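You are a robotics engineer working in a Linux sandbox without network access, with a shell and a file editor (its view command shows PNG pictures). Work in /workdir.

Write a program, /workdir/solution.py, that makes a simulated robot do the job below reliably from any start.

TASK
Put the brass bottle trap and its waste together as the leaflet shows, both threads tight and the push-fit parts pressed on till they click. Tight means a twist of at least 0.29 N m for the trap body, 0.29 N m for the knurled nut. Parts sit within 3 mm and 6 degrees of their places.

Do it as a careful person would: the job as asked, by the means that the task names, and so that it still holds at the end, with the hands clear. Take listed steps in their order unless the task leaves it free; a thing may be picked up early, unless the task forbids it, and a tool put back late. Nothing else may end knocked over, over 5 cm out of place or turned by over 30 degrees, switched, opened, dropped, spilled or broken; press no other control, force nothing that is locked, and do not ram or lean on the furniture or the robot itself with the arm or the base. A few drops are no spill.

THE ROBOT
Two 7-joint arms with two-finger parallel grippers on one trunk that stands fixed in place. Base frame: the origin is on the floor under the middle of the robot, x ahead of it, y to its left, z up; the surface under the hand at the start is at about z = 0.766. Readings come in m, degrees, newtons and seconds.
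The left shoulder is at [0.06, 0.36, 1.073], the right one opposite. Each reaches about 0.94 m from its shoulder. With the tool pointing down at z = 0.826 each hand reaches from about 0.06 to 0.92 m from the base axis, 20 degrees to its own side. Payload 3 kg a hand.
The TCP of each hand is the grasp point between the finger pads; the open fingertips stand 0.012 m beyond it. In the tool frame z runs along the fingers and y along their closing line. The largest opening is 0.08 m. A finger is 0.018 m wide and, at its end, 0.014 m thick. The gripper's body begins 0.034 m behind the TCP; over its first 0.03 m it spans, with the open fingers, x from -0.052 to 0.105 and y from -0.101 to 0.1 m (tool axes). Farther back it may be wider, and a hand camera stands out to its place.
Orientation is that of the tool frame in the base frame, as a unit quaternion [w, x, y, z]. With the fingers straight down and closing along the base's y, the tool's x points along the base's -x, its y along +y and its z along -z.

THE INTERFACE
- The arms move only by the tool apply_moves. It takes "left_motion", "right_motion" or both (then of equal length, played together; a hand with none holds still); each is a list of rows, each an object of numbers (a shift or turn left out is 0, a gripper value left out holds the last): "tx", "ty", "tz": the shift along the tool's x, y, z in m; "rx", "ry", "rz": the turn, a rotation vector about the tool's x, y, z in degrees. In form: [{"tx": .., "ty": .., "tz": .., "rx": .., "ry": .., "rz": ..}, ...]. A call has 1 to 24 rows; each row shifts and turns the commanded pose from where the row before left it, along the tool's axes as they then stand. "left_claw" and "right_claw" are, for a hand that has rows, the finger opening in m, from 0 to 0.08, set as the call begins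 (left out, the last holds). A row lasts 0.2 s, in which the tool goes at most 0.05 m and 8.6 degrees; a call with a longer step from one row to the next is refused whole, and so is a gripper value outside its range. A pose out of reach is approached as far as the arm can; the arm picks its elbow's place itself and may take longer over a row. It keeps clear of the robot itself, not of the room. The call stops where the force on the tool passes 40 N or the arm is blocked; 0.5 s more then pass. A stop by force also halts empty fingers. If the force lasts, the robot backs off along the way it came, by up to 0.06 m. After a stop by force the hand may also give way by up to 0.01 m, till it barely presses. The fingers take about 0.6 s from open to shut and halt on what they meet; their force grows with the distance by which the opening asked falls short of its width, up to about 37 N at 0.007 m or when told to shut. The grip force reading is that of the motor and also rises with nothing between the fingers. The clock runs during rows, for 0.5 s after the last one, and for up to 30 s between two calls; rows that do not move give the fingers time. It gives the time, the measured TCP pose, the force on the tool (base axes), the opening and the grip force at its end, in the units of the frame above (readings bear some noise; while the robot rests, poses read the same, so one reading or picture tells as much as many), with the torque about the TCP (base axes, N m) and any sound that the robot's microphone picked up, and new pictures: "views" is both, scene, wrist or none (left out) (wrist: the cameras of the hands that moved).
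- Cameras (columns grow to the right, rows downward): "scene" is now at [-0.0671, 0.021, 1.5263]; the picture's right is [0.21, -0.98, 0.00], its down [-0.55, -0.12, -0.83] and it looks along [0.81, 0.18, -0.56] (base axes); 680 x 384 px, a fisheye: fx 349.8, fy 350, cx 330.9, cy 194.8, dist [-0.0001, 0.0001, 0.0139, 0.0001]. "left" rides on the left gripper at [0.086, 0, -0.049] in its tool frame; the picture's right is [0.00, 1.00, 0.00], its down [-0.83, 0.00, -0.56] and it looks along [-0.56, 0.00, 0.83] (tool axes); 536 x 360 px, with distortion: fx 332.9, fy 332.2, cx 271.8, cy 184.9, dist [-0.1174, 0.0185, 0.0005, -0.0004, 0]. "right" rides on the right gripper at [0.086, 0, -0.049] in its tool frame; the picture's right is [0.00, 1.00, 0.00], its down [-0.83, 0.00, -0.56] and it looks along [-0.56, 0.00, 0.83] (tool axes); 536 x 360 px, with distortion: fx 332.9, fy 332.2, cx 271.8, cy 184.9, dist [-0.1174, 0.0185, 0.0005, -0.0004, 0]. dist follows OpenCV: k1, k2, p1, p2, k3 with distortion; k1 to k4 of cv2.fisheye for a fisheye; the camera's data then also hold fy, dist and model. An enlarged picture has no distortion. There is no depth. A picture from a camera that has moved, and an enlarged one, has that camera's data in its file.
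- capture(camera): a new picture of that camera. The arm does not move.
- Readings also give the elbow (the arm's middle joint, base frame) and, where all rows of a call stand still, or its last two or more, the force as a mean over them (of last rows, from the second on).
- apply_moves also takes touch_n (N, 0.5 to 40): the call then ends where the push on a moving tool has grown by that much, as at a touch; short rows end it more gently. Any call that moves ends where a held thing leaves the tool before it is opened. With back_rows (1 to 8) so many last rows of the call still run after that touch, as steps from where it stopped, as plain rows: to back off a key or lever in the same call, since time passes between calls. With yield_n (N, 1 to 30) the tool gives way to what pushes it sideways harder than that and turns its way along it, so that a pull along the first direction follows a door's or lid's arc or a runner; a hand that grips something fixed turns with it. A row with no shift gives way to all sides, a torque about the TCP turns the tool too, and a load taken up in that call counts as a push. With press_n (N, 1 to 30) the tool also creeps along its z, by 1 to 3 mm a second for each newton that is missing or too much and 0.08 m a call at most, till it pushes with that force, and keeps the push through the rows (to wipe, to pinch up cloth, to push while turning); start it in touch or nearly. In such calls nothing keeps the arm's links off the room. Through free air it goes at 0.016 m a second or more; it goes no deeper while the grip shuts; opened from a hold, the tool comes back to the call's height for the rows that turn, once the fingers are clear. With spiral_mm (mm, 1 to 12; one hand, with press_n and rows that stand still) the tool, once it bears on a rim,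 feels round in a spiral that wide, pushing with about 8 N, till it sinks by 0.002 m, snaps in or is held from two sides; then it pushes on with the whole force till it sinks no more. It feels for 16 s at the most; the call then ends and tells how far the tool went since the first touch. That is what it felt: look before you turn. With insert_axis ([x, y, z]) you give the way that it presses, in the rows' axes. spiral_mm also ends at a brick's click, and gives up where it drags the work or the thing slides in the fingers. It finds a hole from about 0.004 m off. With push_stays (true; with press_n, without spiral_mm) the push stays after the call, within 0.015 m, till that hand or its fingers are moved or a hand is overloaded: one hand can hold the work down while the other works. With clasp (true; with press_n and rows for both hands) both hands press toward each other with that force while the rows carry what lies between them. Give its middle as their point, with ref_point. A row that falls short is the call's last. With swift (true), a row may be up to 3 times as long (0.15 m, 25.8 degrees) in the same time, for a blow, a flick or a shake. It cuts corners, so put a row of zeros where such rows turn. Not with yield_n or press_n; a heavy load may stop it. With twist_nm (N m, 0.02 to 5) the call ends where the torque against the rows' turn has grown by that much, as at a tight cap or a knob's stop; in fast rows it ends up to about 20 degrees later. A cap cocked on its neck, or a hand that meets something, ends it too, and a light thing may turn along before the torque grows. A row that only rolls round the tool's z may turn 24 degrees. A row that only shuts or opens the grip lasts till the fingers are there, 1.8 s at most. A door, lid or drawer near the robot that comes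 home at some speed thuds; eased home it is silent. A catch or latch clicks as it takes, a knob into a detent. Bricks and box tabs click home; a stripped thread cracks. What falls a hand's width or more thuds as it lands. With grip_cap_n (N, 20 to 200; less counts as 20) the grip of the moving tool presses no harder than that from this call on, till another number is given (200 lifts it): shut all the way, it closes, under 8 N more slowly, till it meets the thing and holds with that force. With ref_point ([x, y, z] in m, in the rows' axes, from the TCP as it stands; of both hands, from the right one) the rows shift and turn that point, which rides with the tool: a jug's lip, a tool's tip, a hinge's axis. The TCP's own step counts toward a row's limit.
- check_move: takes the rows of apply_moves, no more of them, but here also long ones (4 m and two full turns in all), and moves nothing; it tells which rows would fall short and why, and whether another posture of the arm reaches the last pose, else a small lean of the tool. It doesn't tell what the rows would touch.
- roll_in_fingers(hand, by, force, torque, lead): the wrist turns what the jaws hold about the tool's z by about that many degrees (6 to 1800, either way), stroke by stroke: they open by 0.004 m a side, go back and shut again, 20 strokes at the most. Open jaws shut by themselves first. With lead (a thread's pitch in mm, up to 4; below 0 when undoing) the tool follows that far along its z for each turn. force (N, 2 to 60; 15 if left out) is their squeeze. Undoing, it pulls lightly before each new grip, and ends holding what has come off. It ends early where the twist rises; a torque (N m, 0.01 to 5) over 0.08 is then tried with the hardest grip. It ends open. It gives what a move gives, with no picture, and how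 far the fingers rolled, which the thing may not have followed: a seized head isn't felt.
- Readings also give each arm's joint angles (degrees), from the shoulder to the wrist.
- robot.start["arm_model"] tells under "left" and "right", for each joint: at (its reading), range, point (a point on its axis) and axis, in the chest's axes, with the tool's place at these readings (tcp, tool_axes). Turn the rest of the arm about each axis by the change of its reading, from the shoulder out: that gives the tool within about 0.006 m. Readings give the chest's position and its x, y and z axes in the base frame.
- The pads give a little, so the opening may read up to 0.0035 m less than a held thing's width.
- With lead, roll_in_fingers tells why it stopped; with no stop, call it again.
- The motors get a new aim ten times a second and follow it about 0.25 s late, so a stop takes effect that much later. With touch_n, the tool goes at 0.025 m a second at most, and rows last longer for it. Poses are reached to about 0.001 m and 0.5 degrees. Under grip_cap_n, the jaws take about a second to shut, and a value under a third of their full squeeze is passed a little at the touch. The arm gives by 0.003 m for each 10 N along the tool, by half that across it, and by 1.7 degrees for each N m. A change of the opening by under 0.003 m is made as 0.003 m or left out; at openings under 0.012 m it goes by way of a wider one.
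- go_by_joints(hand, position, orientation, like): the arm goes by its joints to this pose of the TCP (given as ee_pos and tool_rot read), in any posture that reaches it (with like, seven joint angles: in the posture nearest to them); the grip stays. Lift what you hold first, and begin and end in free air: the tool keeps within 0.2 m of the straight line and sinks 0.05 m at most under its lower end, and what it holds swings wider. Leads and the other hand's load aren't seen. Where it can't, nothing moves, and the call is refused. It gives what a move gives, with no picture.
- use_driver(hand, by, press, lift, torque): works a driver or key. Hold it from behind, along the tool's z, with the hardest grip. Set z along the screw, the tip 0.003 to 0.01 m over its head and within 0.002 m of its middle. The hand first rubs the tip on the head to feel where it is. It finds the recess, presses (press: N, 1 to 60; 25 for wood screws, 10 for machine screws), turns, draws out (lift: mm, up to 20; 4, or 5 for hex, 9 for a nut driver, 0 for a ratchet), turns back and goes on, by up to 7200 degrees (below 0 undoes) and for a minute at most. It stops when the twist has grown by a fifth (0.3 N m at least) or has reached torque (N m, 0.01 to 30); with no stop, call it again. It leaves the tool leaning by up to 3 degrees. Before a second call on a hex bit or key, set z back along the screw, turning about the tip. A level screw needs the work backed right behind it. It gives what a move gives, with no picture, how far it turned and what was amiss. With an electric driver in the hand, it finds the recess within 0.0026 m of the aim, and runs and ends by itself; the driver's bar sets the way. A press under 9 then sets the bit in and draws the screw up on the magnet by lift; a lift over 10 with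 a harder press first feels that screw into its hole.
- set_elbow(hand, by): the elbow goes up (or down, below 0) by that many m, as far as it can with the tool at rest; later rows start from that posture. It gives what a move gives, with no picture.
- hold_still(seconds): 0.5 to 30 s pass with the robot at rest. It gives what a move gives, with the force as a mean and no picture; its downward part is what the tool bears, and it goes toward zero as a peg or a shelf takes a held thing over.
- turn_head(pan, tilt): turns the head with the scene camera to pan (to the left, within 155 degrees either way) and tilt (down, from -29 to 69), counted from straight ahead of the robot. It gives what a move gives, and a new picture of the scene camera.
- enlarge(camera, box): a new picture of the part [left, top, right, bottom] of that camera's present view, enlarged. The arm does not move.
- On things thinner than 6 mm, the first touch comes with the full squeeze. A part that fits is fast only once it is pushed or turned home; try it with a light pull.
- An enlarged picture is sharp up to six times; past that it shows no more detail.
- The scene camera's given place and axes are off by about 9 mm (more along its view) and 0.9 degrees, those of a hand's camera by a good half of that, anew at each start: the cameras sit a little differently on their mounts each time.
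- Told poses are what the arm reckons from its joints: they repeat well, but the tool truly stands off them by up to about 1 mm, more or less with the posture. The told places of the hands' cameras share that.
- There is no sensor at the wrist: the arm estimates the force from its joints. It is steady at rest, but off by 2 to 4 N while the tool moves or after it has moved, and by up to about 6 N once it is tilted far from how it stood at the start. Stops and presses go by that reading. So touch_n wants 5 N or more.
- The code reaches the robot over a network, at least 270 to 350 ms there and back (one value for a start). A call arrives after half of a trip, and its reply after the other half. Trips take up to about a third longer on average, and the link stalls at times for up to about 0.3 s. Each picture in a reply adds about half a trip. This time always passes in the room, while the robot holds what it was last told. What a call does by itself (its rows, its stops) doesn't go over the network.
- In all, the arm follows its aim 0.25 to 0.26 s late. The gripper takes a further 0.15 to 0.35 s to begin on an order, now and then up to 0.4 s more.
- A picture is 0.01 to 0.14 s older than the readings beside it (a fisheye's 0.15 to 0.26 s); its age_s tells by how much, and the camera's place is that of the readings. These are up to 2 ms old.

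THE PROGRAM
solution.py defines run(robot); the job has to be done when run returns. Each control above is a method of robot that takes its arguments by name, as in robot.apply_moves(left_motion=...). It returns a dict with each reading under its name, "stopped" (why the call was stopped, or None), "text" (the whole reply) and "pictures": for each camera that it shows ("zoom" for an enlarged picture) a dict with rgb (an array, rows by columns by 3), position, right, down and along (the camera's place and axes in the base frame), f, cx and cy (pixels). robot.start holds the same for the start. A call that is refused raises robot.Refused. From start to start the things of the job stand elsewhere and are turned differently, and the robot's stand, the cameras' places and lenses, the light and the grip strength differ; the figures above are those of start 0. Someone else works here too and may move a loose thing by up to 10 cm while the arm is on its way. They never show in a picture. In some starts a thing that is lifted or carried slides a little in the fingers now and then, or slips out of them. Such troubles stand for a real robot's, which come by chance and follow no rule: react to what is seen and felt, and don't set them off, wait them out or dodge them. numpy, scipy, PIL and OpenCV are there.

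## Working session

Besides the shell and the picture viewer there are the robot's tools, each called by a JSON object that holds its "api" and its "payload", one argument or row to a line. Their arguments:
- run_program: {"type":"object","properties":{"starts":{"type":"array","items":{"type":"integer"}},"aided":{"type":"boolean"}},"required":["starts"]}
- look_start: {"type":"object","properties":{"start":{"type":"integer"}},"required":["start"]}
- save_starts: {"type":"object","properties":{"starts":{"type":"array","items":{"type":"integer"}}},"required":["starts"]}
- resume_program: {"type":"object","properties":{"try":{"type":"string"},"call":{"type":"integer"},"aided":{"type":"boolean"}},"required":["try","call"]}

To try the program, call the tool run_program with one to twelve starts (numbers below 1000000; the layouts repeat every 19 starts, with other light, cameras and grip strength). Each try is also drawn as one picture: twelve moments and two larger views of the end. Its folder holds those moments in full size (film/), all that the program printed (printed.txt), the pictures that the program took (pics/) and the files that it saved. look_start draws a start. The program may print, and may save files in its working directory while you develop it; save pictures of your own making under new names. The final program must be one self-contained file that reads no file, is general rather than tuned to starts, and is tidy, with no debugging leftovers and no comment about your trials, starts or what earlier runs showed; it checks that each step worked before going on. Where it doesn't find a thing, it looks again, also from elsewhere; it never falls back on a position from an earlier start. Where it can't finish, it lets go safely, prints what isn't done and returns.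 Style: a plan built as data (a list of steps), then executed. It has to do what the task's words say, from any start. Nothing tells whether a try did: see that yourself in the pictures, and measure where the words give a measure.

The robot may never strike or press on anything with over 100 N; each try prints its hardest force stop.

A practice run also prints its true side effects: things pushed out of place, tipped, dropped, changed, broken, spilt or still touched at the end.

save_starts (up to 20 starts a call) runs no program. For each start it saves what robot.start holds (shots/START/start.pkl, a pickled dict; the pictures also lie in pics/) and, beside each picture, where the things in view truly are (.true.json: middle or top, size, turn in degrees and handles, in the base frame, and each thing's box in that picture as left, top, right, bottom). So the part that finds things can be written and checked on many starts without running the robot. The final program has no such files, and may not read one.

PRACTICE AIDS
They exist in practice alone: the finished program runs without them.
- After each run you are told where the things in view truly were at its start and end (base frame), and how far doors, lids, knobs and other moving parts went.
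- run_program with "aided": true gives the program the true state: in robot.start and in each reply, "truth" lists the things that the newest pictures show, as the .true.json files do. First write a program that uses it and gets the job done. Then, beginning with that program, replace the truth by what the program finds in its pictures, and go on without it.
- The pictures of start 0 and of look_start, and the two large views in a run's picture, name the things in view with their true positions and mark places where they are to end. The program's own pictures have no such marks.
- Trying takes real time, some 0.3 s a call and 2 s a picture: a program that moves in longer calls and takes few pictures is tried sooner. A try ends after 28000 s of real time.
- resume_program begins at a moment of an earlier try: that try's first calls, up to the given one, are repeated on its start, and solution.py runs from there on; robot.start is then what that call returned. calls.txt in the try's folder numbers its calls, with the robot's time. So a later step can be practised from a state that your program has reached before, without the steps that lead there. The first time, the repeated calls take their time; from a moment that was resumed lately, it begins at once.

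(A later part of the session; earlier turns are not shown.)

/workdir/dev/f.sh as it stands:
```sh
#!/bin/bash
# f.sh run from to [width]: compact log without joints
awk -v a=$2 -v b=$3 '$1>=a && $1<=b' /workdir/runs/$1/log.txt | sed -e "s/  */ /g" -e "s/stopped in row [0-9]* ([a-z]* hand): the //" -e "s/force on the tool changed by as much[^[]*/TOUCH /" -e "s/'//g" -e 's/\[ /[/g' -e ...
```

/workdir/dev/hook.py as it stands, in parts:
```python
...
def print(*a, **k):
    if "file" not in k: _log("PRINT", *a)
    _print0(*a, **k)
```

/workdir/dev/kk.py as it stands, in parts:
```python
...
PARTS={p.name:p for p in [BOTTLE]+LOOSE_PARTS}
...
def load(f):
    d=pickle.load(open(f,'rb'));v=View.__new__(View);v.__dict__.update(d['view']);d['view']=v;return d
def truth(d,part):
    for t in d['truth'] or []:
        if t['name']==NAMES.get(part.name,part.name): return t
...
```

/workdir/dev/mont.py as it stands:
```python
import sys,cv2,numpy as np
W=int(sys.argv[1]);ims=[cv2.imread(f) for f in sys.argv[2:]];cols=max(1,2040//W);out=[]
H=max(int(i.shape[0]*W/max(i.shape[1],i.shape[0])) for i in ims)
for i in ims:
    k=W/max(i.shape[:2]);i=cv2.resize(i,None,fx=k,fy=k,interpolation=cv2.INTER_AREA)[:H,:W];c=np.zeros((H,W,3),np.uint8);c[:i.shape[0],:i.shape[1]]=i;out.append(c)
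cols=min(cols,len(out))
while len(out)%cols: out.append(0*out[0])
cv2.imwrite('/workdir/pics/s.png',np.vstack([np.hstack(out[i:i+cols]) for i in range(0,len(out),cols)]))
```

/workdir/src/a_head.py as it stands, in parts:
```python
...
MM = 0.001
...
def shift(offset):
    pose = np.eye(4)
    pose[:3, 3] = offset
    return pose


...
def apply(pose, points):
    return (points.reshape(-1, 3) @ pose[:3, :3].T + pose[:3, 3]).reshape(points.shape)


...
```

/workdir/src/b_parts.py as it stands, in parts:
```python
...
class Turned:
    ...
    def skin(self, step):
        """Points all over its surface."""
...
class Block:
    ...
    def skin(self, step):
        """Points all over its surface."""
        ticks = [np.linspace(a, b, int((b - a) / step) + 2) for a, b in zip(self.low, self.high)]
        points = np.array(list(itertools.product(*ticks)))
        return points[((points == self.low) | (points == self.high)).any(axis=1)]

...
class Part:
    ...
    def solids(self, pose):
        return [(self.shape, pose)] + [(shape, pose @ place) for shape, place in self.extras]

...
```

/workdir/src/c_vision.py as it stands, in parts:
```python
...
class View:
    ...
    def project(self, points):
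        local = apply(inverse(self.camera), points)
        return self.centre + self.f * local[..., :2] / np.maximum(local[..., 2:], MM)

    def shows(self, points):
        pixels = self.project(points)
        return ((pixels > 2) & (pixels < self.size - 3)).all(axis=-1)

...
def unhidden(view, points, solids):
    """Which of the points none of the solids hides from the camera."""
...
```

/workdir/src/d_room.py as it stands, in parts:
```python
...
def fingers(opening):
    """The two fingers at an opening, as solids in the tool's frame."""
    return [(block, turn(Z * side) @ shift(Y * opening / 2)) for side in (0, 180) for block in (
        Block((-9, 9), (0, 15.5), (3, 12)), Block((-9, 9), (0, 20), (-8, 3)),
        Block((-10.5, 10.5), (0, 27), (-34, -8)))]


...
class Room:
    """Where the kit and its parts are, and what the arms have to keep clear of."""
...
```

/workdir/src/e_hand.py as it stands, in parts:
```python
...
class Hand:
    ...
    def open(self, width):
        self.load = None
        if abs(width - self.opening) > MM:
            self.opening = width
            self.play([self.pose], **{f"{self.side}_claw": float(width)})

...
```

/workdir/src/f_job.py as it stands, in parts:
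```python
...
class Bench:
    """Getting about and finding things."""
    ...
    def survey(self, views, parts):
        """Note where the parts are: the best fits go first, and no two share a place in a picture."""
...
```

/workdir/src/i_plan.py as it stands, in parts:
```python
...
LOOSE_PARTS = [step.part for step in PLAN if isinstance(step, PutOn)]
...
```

```bash
cd /workdir; grep -H "slipped out" runs/01[5-9]*/log.txt runs/02*/log.txt | sed -e 's/runs.//; s/.log.txt: */ /; s/  */ /g' | cut -c1-150; echo; for s in 120 121 122; do echo "== $s"; dev/sm.sh 022_start$s; echo; done
```

```text
018_start0 61 183 PRINT Trying to put the trap body on the bottle: it slipped out of the fingers
018_start12 367 1053 PRINT Trying to put the white seal on the waste body: it slipped out of the fingers
021_start12 317 768 PRINT Trying to put the flange on the waste body till it clicks: it slipped out of the fingers
021_start2 280 695 PRINT Trying to put the waste body on the inlet tube till it clicks: it slipped out of the fingers
021_start2 324 807 line_up TROUBLE it slipped out of the fingers
021_start2 324 807 PRINT Trying to put the white seal on the waste body: it slipped out of the fingers
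021_start2 350 868 line_up TROUBLE it slipped out of the fingers
021_start2 350 868 PRINT Trying to put the white seal on the waste body: it slipped out of the fingers
022_start127 44 146 line_up TROUBLE it slipped out of the fingers
022_start127 44 146 PRINT Trying to put the black seal on the bottle: it slipped out of the fingers

== 120

[0 t0 c2] bottle: 
[4 t6 c10] bottle's place: 
[26 t72 c66] parts: 
[32 t80 c135] black seal: E.75 E.74 L.60(0.3) LU.67(2.8,5d) L.60(0.2) I.68(l0.0,h68.6) 
[51 t164 c141] trap body: E.62 E.58 L.62(0.2) LU.56(0.6,0d) L.56(0.3) I.64(l0.0,h76.1) 
[68 t219 c151] trap body: L.60(0.2) T0.22@1085 T0.58@1092 T0.74@1096 L.58(0.4) I.63(l0.0,h69.7) 
[110 t348 c157] inlet tube: E.78 E.75 L.63(1.1) LU.75(1.1,2d) L.61(0.5) I.75(l0.0,h90.9) 
[130 t413 c167] blue washer: E.80 E.77 L.68(0.6) LU.67(1.0,1d) L.64(0.2) I.76(l0.0,h138.3) 
[149 t471 c180] knurled nut: E.68 E.72 L.72(2.2) LU.63(0.5,1d) L.63(0.5) I.68(l0.0,h133.3) 
[168 t533 c192] knurled nut: L.64(1.8) T0.39@1085 T0.51@1089 L.60(1.2) I.74(l0.0,h127.4) 
[242 t772 c209] waste body: E.61 E.56 L.65(1.7) LU.62(0.4,1d) L.52(0.2) I.57(l0.0,h186.7) L.56(2.4) (snap) PRESS True L.59(1.1) I.61(l0.0,h184.9) 
[271 t874 c233] white seal: E.84 E.76 L.58(0.2) LU.54(1.9,1d) L.59(0.4) I.65(l0.0,h231.6) 
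[289 t924 c242] flange on: E.64 E.65 L.59(0.1) LU.58(0.2,1d) L.60(0.0) I.68(l0.0,h226.6) L.61(0.3) (snap) PRESS True L.64(0.3) I.72(l0.0,h225.2) 
[316 t1010 c259] hair catcher: E.69 E.69 L.70(0.8) LU.52(1.8,2d) L.70(0.4) I.73(l0.0,h223.4) 
[334 t1068 c275] dome on: E.76 E.76 L.63(1.9) LU.57(0.7,0d) (snap) L.60(0.9) I.73(l0.0,h250.1) 
[354 t1132 c287] hands clear: <<355 The trap is put together.>> 355  1139 END cpu 287 real 3372

== 121

[0 t0 c2] bottle: 
[4 t6 c16] bottle's place: 
[26 t80 c37] parts: 
[32 t85 c158] black seal: E.79 E.76 L.62(0.1) LU.72(0.8,0d) L.60(0.2) I.64(l0.0,h67.2) 
[50 t132 c164] trap body: E.65 E.65 E.62 L.62(0.1) LU.64(1.1,1d) L.60(0.6) I.64(l0.0,h75.0) 
[70 t206 c184] trap body: L.59(0.7) T0.39@1085 T0.50@1089 L.56(0.4) I.59(l0.0,h66.8) <<108 it is not screwed home>> L.59(0.3) T0.31@1100 T0.20@1106 T0.73@1113 T0.29@1118 T0.22@1123 T0.13@1131 T0.41@1139 L.58(0.7) I.63(l0.0,h68.2) 
[141 t408 c195] inlet tube: E.76 E.76 L.55(1.3) LU.64(5.6,4d) SPIRAL L.61(0.3) LU.72(2.0,3d) L.58(0.4) I.75(l0.0,h88.5) 
[172 t512 c206] blue washer: E.82 E.80 L.69(1.6) LU.68(2.0,0d) L.66(0.4) I.77(l0.0,h137.1) 
[191 t571 c218] knurled nut: E.69 E.72 L.70(2.8) LU.68(0.7,2d) L.60(0.2) I.64(l0.0,h133.7) 
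[210 t636 c231] knurled nut: L.59(1.1) T0.23@1085 T0.59@1092 T0.62@1096 L.57(1.5) I.68(l0.0,h127.8) 
[281 t859 c239] waste body: E.61 E.56 L.68(1.8) LU.61(1.3,1d) (snap) L.54(0.4) I.56(l0.0,h185.8) 
[302 t925 c251] white seal: E.85 E.83 L.60(0.5) LU.59(1.3,1d) L.63(0.7) I.74(l0.0,h232.3) 
[321 t979 c259] flange on: E.68 E.69 L.61(0.5) LU.68(0.8,1d) (snap) L.56(0.7) I.69(l0.0,h225.7) 
[341 t1038 c269] hair catcher: E.65 E.62 L.60(0.6) LU.66(0.4,0d) L.62(0.0) I.63(l0.0,h224.9) 
[361 t1097 c279] dome on: E.76 E.72 L.64(0.3) LU.61(0.5,0d) (snap) L.58(0.5) I.73(l0.0,h250.5) 
[381 t1156 c287] hands clear: <<382 The trap is put together.>> 382  1163 END cpu 288 real 3530

== 122

[0 t0 c1] bottle: 
[4 t6 c16] bottle's place: 
[26 t71 c27] parts: 
[32 t76 c175] black seal: E.78 E.77 <<39 the force on the tool passed its limit at 40 N (the readings are from >> E.79 E.77 L.62(0.3) LU.72(3.2,3d) L.61(0.4) I.69(l0.0,h67.5) 
[57 t151 c183] trap body: E.63 E.64 E.59 L.60(0.7) LU.60(0.6,1d) L.58(2.0) I.64(l0.0,h76.2) 
[77 t223 c200] trap body: L.62(1.3) T0.43@1085 T0.35@1089 T0.12@1094 T0.42@1103 L.61(0.2) I.64(l0.0,h69.8) 
[124 t367 c206] inlet tube: E.76 E.77 L.60(1.0) LU.64(2.5,2d) SPIRAL L.61(0.6) I.73(l0.0,h87.0) 
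[147 t450 c215] blue washer: E.81 E.78 L.63(1.2) LU.69(1.1,1d) L.65(0.7) I.78(l0.0,h138.2) 
[166 t509 c226] knurled nut: E.70 E.73 L.68(2.5) LU.64(1.3,1d) L.58(0.2) I.63(l0.0,h133.8) 
[185 t570 c238] knurled nut: L.58(0.9) T0.29@1085 T0.21@1090 T0.52@1098 T0.62@1102 L.58(1.0) I.67(l0.0,h127.4) 
[269 t823 c253] waste body: E.61 E.57 L.61(1.4) LU.58(0.7,1d) L.50(0.9) I.54(l0.0,h186.0) L.53(0.6) (snap) PRESS True L.52(0.4) I.61(l0.0,h186.4) 
[298 t912 c269] white seal: E.86 E.83 L.56(0.6) LU.47(1.8,0d) L.59(0.8) I.76(l3.6,h232.0) 
[317 t964 c278] flange on: E.66 E.67 L.57(0.6) LU.65(1.1,0d) (snap) L.57(1.0) I.69(l0.0,h225.1) 
[338 t1024 c286] hair catcher: E.61 E.61 L.61(0.9) LU.67(1.2,2d) L.63(0.1) I.61(l0.0,h224.0) 
[358 t1083 c297] dome on: E.74 E.72 L.61(0.6) LU.58(0.7,0d) (snap) L.58(1.0) I.66(l0.0,h249.3) 
[377 t1138 c305] hands clear: <<378 The trap is put together.>> 378  1145 END cpu 305 real 3585
```

```bash
cd /workdir; dev/f.sh 022_start127 38 50 230;  r=runs/022_start127; ls $r/v00[4-9]*.jpg $r/v013*.jpg | xargs -n1 basename | tr '\n' ' '; python3 dev/mont.py 660 $r/v0047_inspect.jpg $r/v0049_inspect.jpg $r/v0133_inspect.jpg $r/v0136_inspect.jpg $r/v0137_inspect.jpg $r/v0139_inspect.jpg
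```

```text
38 129 l 1 [512.9 141.5 823.5] y-35.2 l0.2 F [-0.1 -1.4 0.4] w18.6  
39 132 l 8 {touch_n: 7} [513.6 142.1 798.2] y-35.2 l0.3 F [-1.0 -0.9 0.3] w18.6  TOUCH 
40 135 l 2 {touch_n: 7} [513.4 142.2 798.2] y-35.2 l0.1 F [-1.3 0.2 0.4] w18.6  TOUCH 
41 138 l 1 {cap: 20 _claw: 0.0} [512.9 141.5 798.3] y-35.2 l0.1 F [-0.7 0.5 0.3] w5.0  
42 140 l 3 [513. 141.8 828. ] y-35.2 l0.0 F [-0.6 -0.4 0.5] w5.0  
43 143 l 2 [512.8 142.1 888.2] y-35.2 l0.0 F [0.2 0.0 -0.1] w5.0  
44 146 go_by l 0 [562.9 13. 907.9] y-55.8 l0.3 F [-0.9 -0.5 1.7] w0.0  stopped (left hand): the held thing left the tool; the commanded pose [stopped (left hand): the held thing left the tool; the commanded pose is now the measure
44 146 line_up TROUBLE it slipped out of the fingers
44 146 PRINT Trying to put the black seal on the bottle: it slipped out of the fingers
45 148 l 1 {_claw: 0.01} [562.9 13. 908. ] y-55.7 l0.3 F [-0.7 -0.7 1.6] w9.9  
46 152 l 3 {touch_n: 12} [562.7 13. 958.8] y-55.7 l0.3 F [-0.6 -0.8 -0.4] w9.9  
47 152 LOCATE bottle 0.60 kit [582.34 26.25 774.7 ] moved [0.36 -0.52] fine [0.11 0.02] TRUE [0.583 0.025 0.816] yaw -90.0 tilt 0 z [0.775 0.858]
47 152 INSPECT black seal 0.57 0.58 0.62 0.59 None TRUE [0.596 0.002 0.836] yaw -151.0 tilt 82 z [0.808 0.864]
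48 160 go_by l 0 [582.5 26.2 937.4] y49.8 l0.3 F [0.1 -0.5 0.7] w9.9  
49 160 LOCATE bottle 0.56 kit [582.22 27.28 774.7 ] moved [-0.12 1.03] fine [-0.07 0.18] TRUE [0.583 0.025 0.816] yaw -90.0 tilt 0 z [0.775 0.858]
49 160 INSPECT black seal 0.54 0.56 0.53 0.54 None TRUE [0.596 0.002 0.836] yaw -151.0 tilt 82 z [0.808 0.864]
50 169 go_by l 0 [329.7 410.2 1079.7] y-0.1 l0.3 F [-0.8 -0.4 -0.8] w9.9  
v0047_inspect.jpg v0049_inspect.jpg v0052_survey.jpg v0053_survey.jpg v0054_survey.jpg v0055_survey.jpg v0057_survey.jpg v0059_survey.jpg v0062_survey.jpg v0065_survey.jpg v0068_survey.jpg v0071_examine.jpg v0075_survey.jpg v0076_survey.jpg v0077_survey.jpg v0078_survey.jpg v0080_survey.jpg v0083_survey.jpg v0086_survey.jpg v0089_survey.jpg v0092_survey.jpg v0093_survey.jpg v0094_survey.jpg v0095_survey.jpg v0097_survey.jpg v0099_survey.jpg v0131_survey.jpg v0133_inspect.jpg v0134_inspect.jpg v0136_inspect.jpg v0137_inspect.jpg v0139_inspect.jpg 
```

View /workdir/pics/s.png

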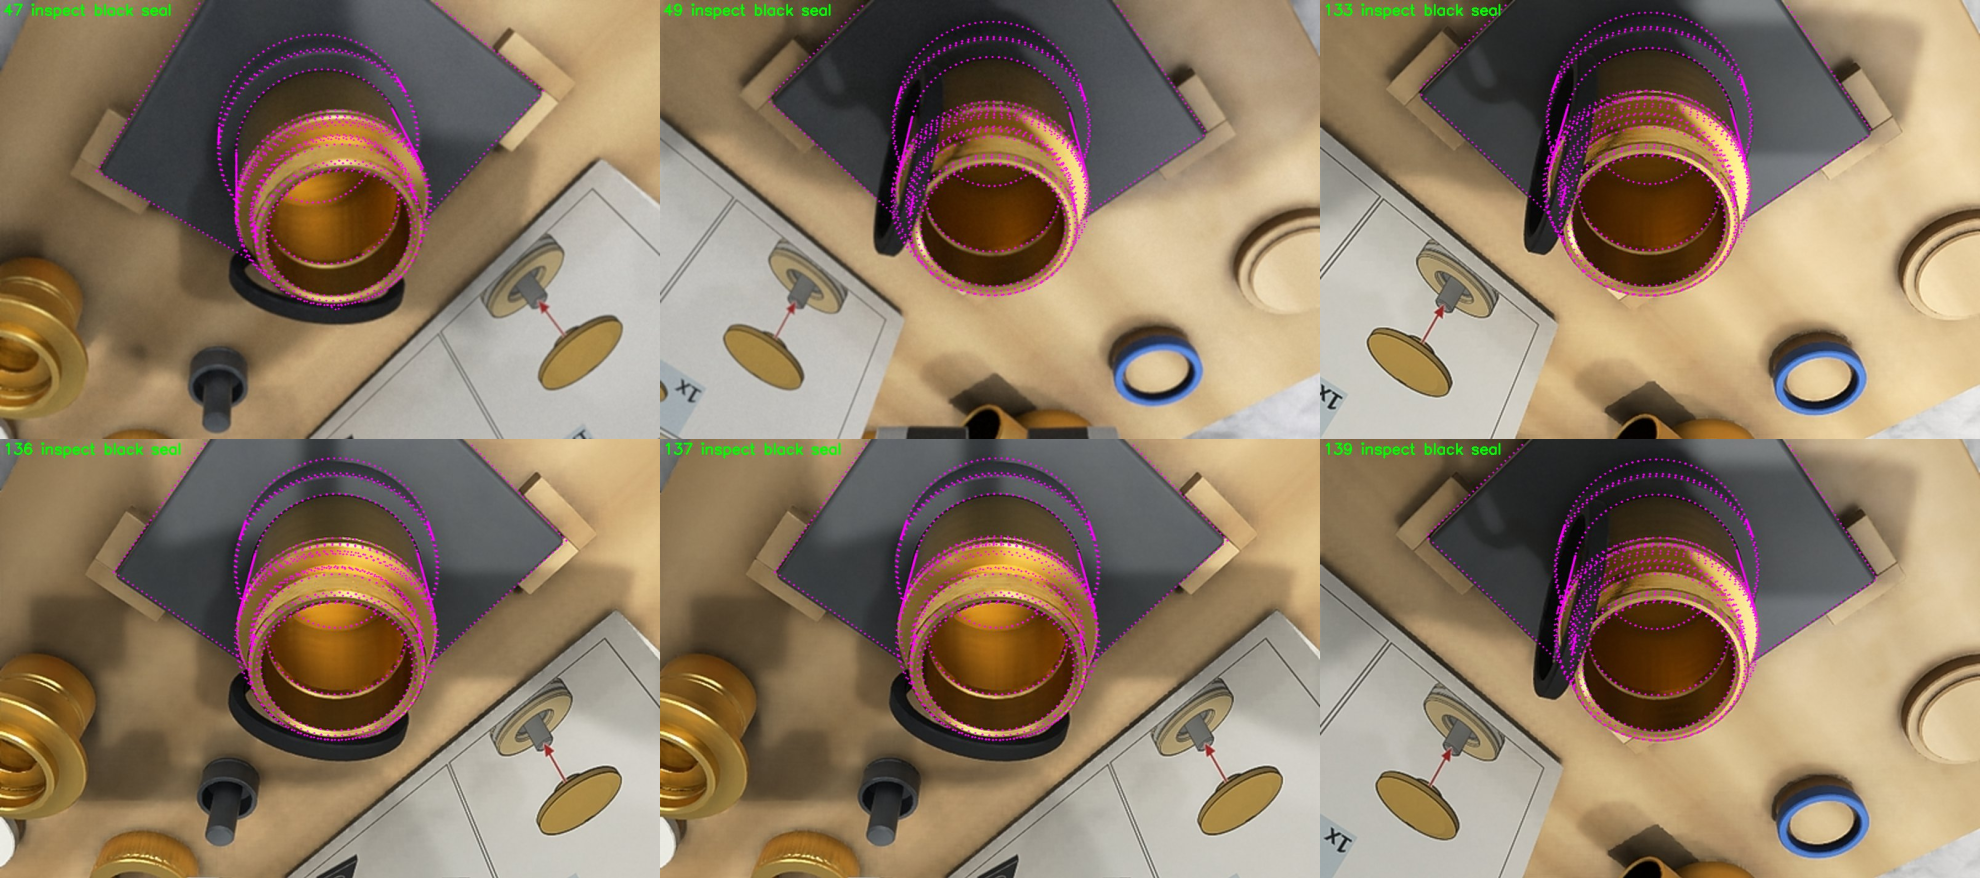

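```bash
cd /workdir; p(){ echo "== $1"; dev/f.sh $1 $2 $3 175 | grep -v -E "LOCATE|SURVEY|PRINT|TROUBLE"; }; p 018_start0 57 61; p 018_start12 363 367; p 021_start12 313 317; p 021_start2 276 280; p 021_start2 319 324; p 021_start2 345 350; p 022_start122 36 43
```

```text
== 018_start0
57 168 EXAMINE trap body 0.64 0.59 0.55 0.64 0.58 0.53 0.45 0.50 0.23 0.64 0.59 0.58 0.66 mid [684.4 291.25 807.9 ] lean 0.0 head -91.2 foot 774.9 TRUE [0.683 0.274 0.808] yaw
58 177 l 1 [684.4 291.4 866.8] y-11.3 l0.0 F [-1.2 -2.6 -0.5] w55.3  
59 179 l 7 {touch_n: 7} [684.4 290.8 840.8] y-11.3 l0.0 F [0.1 0.6 0.0] w55.3  
60 181 l 1 {cap: 200 _claw: 0.0} [684.2 290.4 841.1] y-11.4 l0.2 F [0.2 -1.5 -1.2] w40.8  
61 183 l 3 [684.5 291.6 870.8] y-11.3 l0.2 F [0.6 -1.5 0.2] w30.8  held thing left the tool; the comman 
== 018_start12
363 1045 l 5 [616.6 -104.1 1028.8] y-55.1 l0.3 F [1.6 -0.9 0.2] w9.0  
364 1047 go_by l 0 [670.5 109.3 1062.7] y-44.9 l0.1 F [1.1 -3.1 0.9] w9.0  
365 1047 LINEUP white seal 0.54 0.50 0.47 in-hand change [2.16 -0.13 0.54] foot [2.22 -0.09 0.54] [0.77 -1.08 0. ] mid [689.32 125.86 1050.49] lean 1.2 head 10.1 foot 1047.5 T
366 1052 l 3 [668.6 107.1 1030.3] y-44.9 l1.3 F [1.4 -1.7 2.0] w3.5  
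367 1053 l 8 {touch_n: 6} [668.7 107.1 1030.5] y-44.9 l1.3 F [2.5 -1.4 1.4] w0.0  held thing left the tool; the comman 
== 021_start12
313 760 EXAMINE flange 0.62 0.64 mid [636.24 -180.06 784. ] lean 0.0 head 0.0 foot 775.0 TRUE [0.634 -0.18 0.784] yaw -90.0 tilt 0 z [0.775 0.793]
314 762 l 1 [635.9 -179.9 819. ] y-30.2 l0.0 F [-0.3 -0.7 -0.4] w71.7  
315 764 l 7 {touch_n: 7} [636. -179.7 792.9] y-30.2 l0.0 F [0.3 -0.2 1.1] w71.7  
316 766 l 1 {cap: 200 _claw: 0.0} [636.4 -179.8 793. ] y-30.2 l0.1 F [0.7 -0.1 2.1] w57.0  
317 768 l 3 [636.4 -180.2 823. ] y-30.2 l0.0 F [0.9 -1.5 -2.1] w47.4  held thing left the tool; the comman 
== 021_start2
276 685 EXAMINE waste body 0.55 0.55 0.54 0.56 mid [533.02 -1.01 799. ] lean 0.0 head 0.0 foot 774.0 TRUE [0.533 0.0 0.8] yaw -90.0 tilt 0 z [0.775 0.825]
277 689 r 1 [528.7 -8.2 848.7] y59.9 l15.0 F [0.5 -0.3 2.0] w71.3  
278 691 r 9 {touch_n: 7} [533.3 -0.3 815.8] y60.0 l15.1 F [0.2 -0.6 2.3] w71.3  
279 693 r 1 {cap: 200 _claw: 0.0} [533. -1. 816.] y60.0 l15.1 F [0.5 -0.9 2.1] w57.4  
280 695 r 3 [532.8 -1. 846.2] y60.0 l15.1 F [0.7 -0.6 1.0] w47.5  held thing left the tool; the comma 
== 021_start2
319 797 r 1 [552.9 -103.1 822.5] y55.0 l0.1 F [-0.9 -0.3 2.1] w22.7  
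320 799 r 8 {touch_n: 7} [553.1 -103.5 798.3] y55.0 l0.1 F [0.5 0.1 2.3] w22.7  force on the tool changed by as muc 
321 801 r 2 {touch_n: 7} [553. -103.8 798.3] y55.0 l0.1 F [0.6 0.0 2.4] w22.7  force on the tool changed by as muc 
322 802 r 1 {cap: 20 _claw: 0.0} [553. -103.7 798.3] y55.0 l0.1 F [0.3 0.1 2.2] w9.2  
323 804 r 3 [552.7 -103.7 828.2] y55.0 l0.1 F [-0.9 -0.4 1.4] w9.0  
324 807 r 5 [551.8 -104. 969.4] y55.2 l0.2 F [-0.4 -0.1 1.2] w0.0  held thing left the tool; the comma 
== 021_start2
345 859 r 8 {touch_n: 7} [551.5 -71.1 800.2] y-174.7 l16.1 F [1.5 -2.2 3.4] w23.1  force on the tool changed by as muc 
346 860 r 2 {touch_n: 7} [551.5 -71.2 800.2] y-174.7 l16.0 F [1.7 -3.0 4.1] w23.1  force on the tool changed by as muc 
347 862 r 1 {cap: 20 _claw: 0.0} [551.4 -71.2 800.1] y-174.7 l16.1 F [1.7 -2.9 3.4] w9.0  
348 863 r 3 [552.3 -71.2 830.2] y-174.7 l16.0 F [1.4 -0.7 1.2] w9.0  
349 867 r 5 [552. -71.5 1029.8] y-174.7 l15.8 F [1.4 -0.3 2.3] w9.0  
350 868 go_by r 0 [553.4 -69. 1030.6] y-176.8 l15.5 F [0.7 -0.2 1.3] w0.0  stopped (right hand): the held thing left the tool; the commanded pose [heard: thud stopped (right h
== 022_start122
36 96 l 2 [564.7 191.2 823.6] y-39.8 l0.3 F [-2.0 -2.1 0.1] w19.2  
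37 96 EXAMINE black seal 0.75 0.77 mid [579.61 209.61 785.5 ] lean 0.0 head 0.0 foot 783.0 TRUE [0.578 0.21 0.785] yaw -90.0 tilt 0 z [0.783 0.788]
38 100 l 1 [564.9 191.5 823.8] y-39.8 l0.3 F [-2.5 -1.4 0.4] w19.2  
39 104 l 8 {touch_n: 7} [564.5 191.3 798.5] y-39.8 l0.3 F [-0.9 -0.6 1.5] w19.2  force on the tool passed its limit a 
40 107 l 1 [564.4 191.7 827.5] y-39.8 l0.3 F [0.0 -1.0 1.2] w19.2  
41 111 go_by l 0 [599.1 195.8 877.4] y55.0 l0.1 F [-0.5 -0.6 -0.6] w19.2  
42 111 EXAMINE black seal 0.79 0.69 mid [580.01 210.3 785.5 ] lean 0.0 head 0.0 foot 783.0 TRUE [0.578 0.21 0.785] yaw -90.0 tilt 0 z [0.783 0.788]
43 115 l 2 [599. 196.8 823.9] y55.0 l0.1 F [-1.4 -0.7 1.0] w19.2  
```

```bash
cd /workdir/dev; cat > t_col2.py <<'E'
from kk import *
import sys
def tl(v,P):
    image=cv2.GaussianBlur(v.rgb.astype(np.float32)+3,(0,0),1);tint,light=image[...,2]/image[...,0]/v.grey,image[...,0]/np.median(image[...,0])
    u=np.clip(np.round(v.project(P)),0,v.size-1).astype(int);return tint[u[:,1],u[:,0]],light[u[:,1],u[:,0]]
name=sys.argv[1]
for f in sorted(glob.glob('/workdir/runs/0[12]*/k*_inspect.pkl')):
    d=pickle.load(open(f,'rb'))
    if d['part']!=name: continue
    d=load(f);part=PARTS[d['part']];v=d['view'];t=truth(d,part);st=d.get('after')
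    if t is None or st is None or not hasattr(v,'grey'): continue
    bl=[(s_,st['tool']@p) for s_,p in fingers(st['width'])]+[s for n,T in st['fitted'].items() if n!=part.name for s in PARTS[n].solids(st['kit']@T)]
    T=st['kit']@shift(Z*(part.seat+1)*MM)
    sk=apply(T,part.shape.skin(.002));sk=sk[v.shows(sk)&unhidden(v,sk,part.solids(T)+bl)];a,b=tl(v,sk)
    print(f[14:-12],'tilt',t['tilt'],'z',t['centre'][2],'tint',np.percentile(a,[15,30,50,70]),'light',np.percentile(b,[30,50,70,85]),'grey %.2f'%v.grey)
E
python3 t_col2.py "black seal"; python3 t_col2.py "hair catcher"
```

```text
017_start0/k0050 tilt 0 z 0.843 tint [0.48 0.56 0.82 0.99] light [0.26 0.33 0.5  0.79] grey 0.89
017_start0/k0058 tilt 0 z 0.843 tint [0.49 0.59 0.9  1.  ] light [0.25 0.3  0.45 0.82] grey 0.89
017_start0/k0065 tilt 0 z 0.843 tint [0.46 0.56 0.82 0.97] light [0.24 0.3  0.5  0.81] grey 0.89
017_start0/k0072 tilt 0 z 0.843 tint [0.5  0.58 0.9  1.  ] light [0.25 0.3  0.45 0.8 ] grey 0.89
017_start0/k0082 tilt 4 z 0.847 tint [0.37 0.44 0.75 1.  ] light [0.27 0.3  0.63 1.04] grey 0.89
017_start0/k0083 tilt 4 z 0.847 tint [0.39 0.44 0.68 1.  ] light [0.27 0.3  0.76 1.05] grey 0.89
017_start0/k0091 tilt 4 z 0.847 tint [0.4  0.49 0.98 1.01] light [0.28 0.3  0.35 0.9 ] grey 0.89
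017_start0/k0098 tilt 4 z 0.847 tint [0.35 0.45 0.98 1.  ] light [0.23 0.26 0.29 0.75] grey 0.89
017_start0/k0105 tilt 4 z 0.847 tint [0.44 0.61 0.91 1.  ] light [0.28 0.3  0.4  0.79] grey 0.89
017_start0/k0115 tilt 0 z 0.85 tint [0.3  0.35 0.45 0.62] light [0.49 0.77 0.96 1.07] grey 0.89
017_start1/k0051 tilt 0 z 0.843 tint [0.56 0.67 0.87 0.97] light [0.25 0.28 0.34 0.52] grey 0.81
017_start1/k0059 tilt 0 z 0.843 tint [0.52 0.64 0.9  0.96] light [0.25 0.28 0.37 0.63] grey 0.81
017_start9/k0050 tilt 0 z 0.843 tint [0.42 0.71 0.94 1.  ] light [0.26 0.29 0.32 0.43] grey 0.90
017_start9/k0058 tilt 0 z 0.843 tint [0.47 0.54 0.88 0.99] light [0.24 0.28 0.34 0.75] grey 0.90
017_start9/k0065 tilt 0 z 0.843 tint [0.39 0.87 0.99 1.01] light [0.27 0.29 0.31 0.36] grey 0.90
018_start0/k0052 tilt 0 z 0.843 tint [0.37 0.58 0.9  1.  ] light [0.26 0.3  0.36 0.57] grey 0.89
018_start1/k0051 tilt 0 z 0.843 tint [0.45 0.58 0.88 0.97] light [0.25 0.3  0.36 0.49] grey 0.81
018_start12/k0051 tilt 0 z 0.843 tint [0.45 0.62 0.9  0.99] light [0.29 0.32 0.4  0.65] grey 0.96
018_start2/k0051 tilt 0 z 0.843 tint [0.47 0.57 0.8  0.98] light [0.27 0.32 0.42 0.71] grey 0.89
018_start2/k0059 tilt 0 z 0.843 tint [0.4  0.56 0.92 0.98] light [0.23 0.3  0.34 0.62] grey 0.89
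018_start3/k0051 tilt 0 z 0.843 tint [0.47 0.54 0.89 0.97] light [0.26 0.29 0.35 0.63] grey 0.88
018_start9/k0051 tilt 0 z 0.843 tint [0.45 0.61 0.88 1.  ] light [0.25 0.29 0.34 0.59] grey 0.90
021_start12/k0050 tilt 17 z 0.852 tint [0.42 0.53 0.84 1.  ] light [0.33 0.37 0.54 0.8 ] grey 0.96
021_start12/k0058 tilt 19 z 0.853 tint [0.26 0.35 0.5  0.93] light [0.36 0.67 0.85 1.03] grey 0.96
021_start12/k0066 tilt 0 z 0.843 tint [0.48 0.57 0.75 0.97] light [0.21 0.32 0.51 0.7 ] grey 0.96
021_start2/k0050 tilt 0 z 0.843 tint [0.41 0.61 0.87 0.99] light [0.28 0.31 0.35 0.48] grey 0.89
021_start3/k0050 tilt 0 z 0.843 tint [0.45 0.55 0.84 0.97] light [0.27 0.3  0.39 0.68] grey 0.88
021_start9/k0050 tilt 0 z 0.843 tint [0.4  0.66 0.92 1.  ] light [0.25 0.29 0.32 0.46] grey 0.90
022_start116/k0050 tilt 24 z 0.854 tint [0.4  0.49 0.86 0.99] light [0.33 0.35 0.72 0.98] grey 0.88
022_start116/k0059 tilt 27 z 0.855 tint [0.26 0.35 0.42 0.67] light [0.43 0.92 1.01 1.3 ] grey 0.88
022_start116/k0066 tilt 26 z 0.855 tint [0.36 0.59 0.94 0.99] light [0.32 0.36 0.38 0.49] grey 0.88
022_start116/k0074 tilt 32 z 0.855 tint [0.24 0.31 0.39 0.43] light [0.75 0.93 1.01 1.29] grey 0.88
022_start116/k0076 tilt 32 z 0.855 tint [0.23 0.36 0.48 0.62] light [0.4  0.71 0.88 1.15] grey 0.88
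022_start116/k0077 tilt 32 z 0.855 tint [0.24 0.37 0.49 0.63] light [0.42 0.72 0.87 1.21] grey 0.88
022_start116/k0079 tilt 32 z 0.855 tint [0.27 0.33 0.39 0.47] light [0.67 0.89 1.   1.35] grey 0.88
022_start116/k0171 tilt 32 z 0.855 tint [0.19 0.33 0.46 0.96] light [0.3  0.66 0.86 1.25] grey 0.92
022_start116/k0172 tilt 32 z 0.855 tint [0.19 0.34 0.45 0.87] light [0.28 0.53 0.84 1.16] grey 0.92
022_start120/k0051 tilt 0 z 0.843 tint [0.43 0.63 0.91 0.98] light [0.24 0.29 0.32 0.49] grey 0.95
022_start121/k0050 tilt 0 z 0.843 tint [0.45 0.68 0.91 1.  ] light [0.3  0.34 0.38 0.49] grey 0.83
022_start122/k0057 tilt 0 z 0.843 tint [0.42 0.67 1.   1.04] light [0.25 0.28 0.31 0.4 ] grey 0.91
022_start127/k0047 tilt 82 z 0.836 tint [0.24 0.3  0.37 0.42] light [0.84 0.93 1.25 1.39] grey 1.02
022_start127/k0049 tilt 82 z 0.836 tint [0.21 0.39 0.5  0.6 ] light [0.51 0.72 1.1  1.36] grey 1.02
022_start127/k0133 tilt 82 z 0.836 tint [0.21 0.41 0.52 0.65] light [0.51 0.67 1.07 1.35] grey 0.95
022_start127/k0134 tilt 82 z 0.836 tint [0.22 0.41 0.51 0.64] light [0.5  0.68 1.12 1.37] grey 0.95
022_start127/k0136 tilt 82 z 0.836 tint [0.28 0.35 0.39 0.42] light [0.88 0.98 1.24 1.58] grey 0.95
022_start127/k0137 tilt 82 z 0.836 tint [0.28 0.34 0.39 0.42] light [0.89 0.97 1.23 1.58] grey 0.95
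022_start127/k0139 tilt 82 z 0.836 tint [0.2  0.4  0.53 0.66] light [0.51 0.69 1.09 1.44] grey 0.95
022_start127/k0140 tilt 82 z 0.836 tint [0.22 0.42 0.55 0.68] light [0.52 0.69 1.07 1.36] grey 0.95
022_start129/k0050 tilt 0 z 0.843 tint [0.52 0.62 0.9  0.99] light [0.3  0.35 0.42 0.61] grey 0.96
021_start12/k0374 tilt 0 z 1.018 tint [0.56 0.84 0.9  0.98] light [0.33 0.38 0.44 0.49] grey 0.96
021_start2/k0428 tilt 0 z 1.018 tint [0.7  0.88 0.97 1.02] light [0.19 0.25 0.31 0.44] grey 0.90
021_start3/k0325 tilt 0 z 1.018 tint [0.77 0.94 1.01 1.08] light [0.17 0.22 0.31 0.38] grey 0.90
021_start9/k0343 tilt 0 z 1.018 tint [0.82 0.92 1.01 1.07] light [0.21 0.28 0.32 0.44] grey 0.85
022_start120/k0334 tilt 0 z 1.018 tint [0.5  0.7  0.84 0.92] light [0.4  0.53 0.62 0.71] grey 0.95
022_start121/k0361 tilt 0 z 1.018 tint [0.82 0.94 1.01 1.05] light [0.18 0.22 0.3  0.38] grey 0.86
022_start122/k0358 tilt 0 z 1.018 tint [0.77 0.96 1.02 1.05] light [0.17 0.24 0.3  0.38] grey 0.95
```

```bash
cd /workdir/dev; cat > t_mem.py <<'E'
from kk import *
import time,resource,tracemalloc
cv2.setNumThreads(1)
fs=sorted(glob.glob('/workdir/runs/022_start129/k*_survey.pkl'))[:4];ds=[load(f) for f in fs]
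b=Bench.__new__(Bench);b.room=Room(ds[0]['state']['kit']);b.misses=[]
print('before',resource.getrusage(0).ru_maxrss/1e3)
t=time.process_time();b.survey([d['view'] for d in ds],LOOSE_PARTS);print(time.process_time()-t)
print('after',resource.getrusage(0).ru_maxrss/1e3,[d['view'].rgb.shape for d in ds],[list(d['view'].maps) for d in ds])
E
python3 t_mem.py
```

```text
before 118.824
56.091896061
after 374.568 [(680, 680, 3), (680, 680, 3), (680, 680, 3), (680, 680, 3)] [[1.2, 2], [1.2, 2, 4], [1.2, 2], [1.2, 2]]
```

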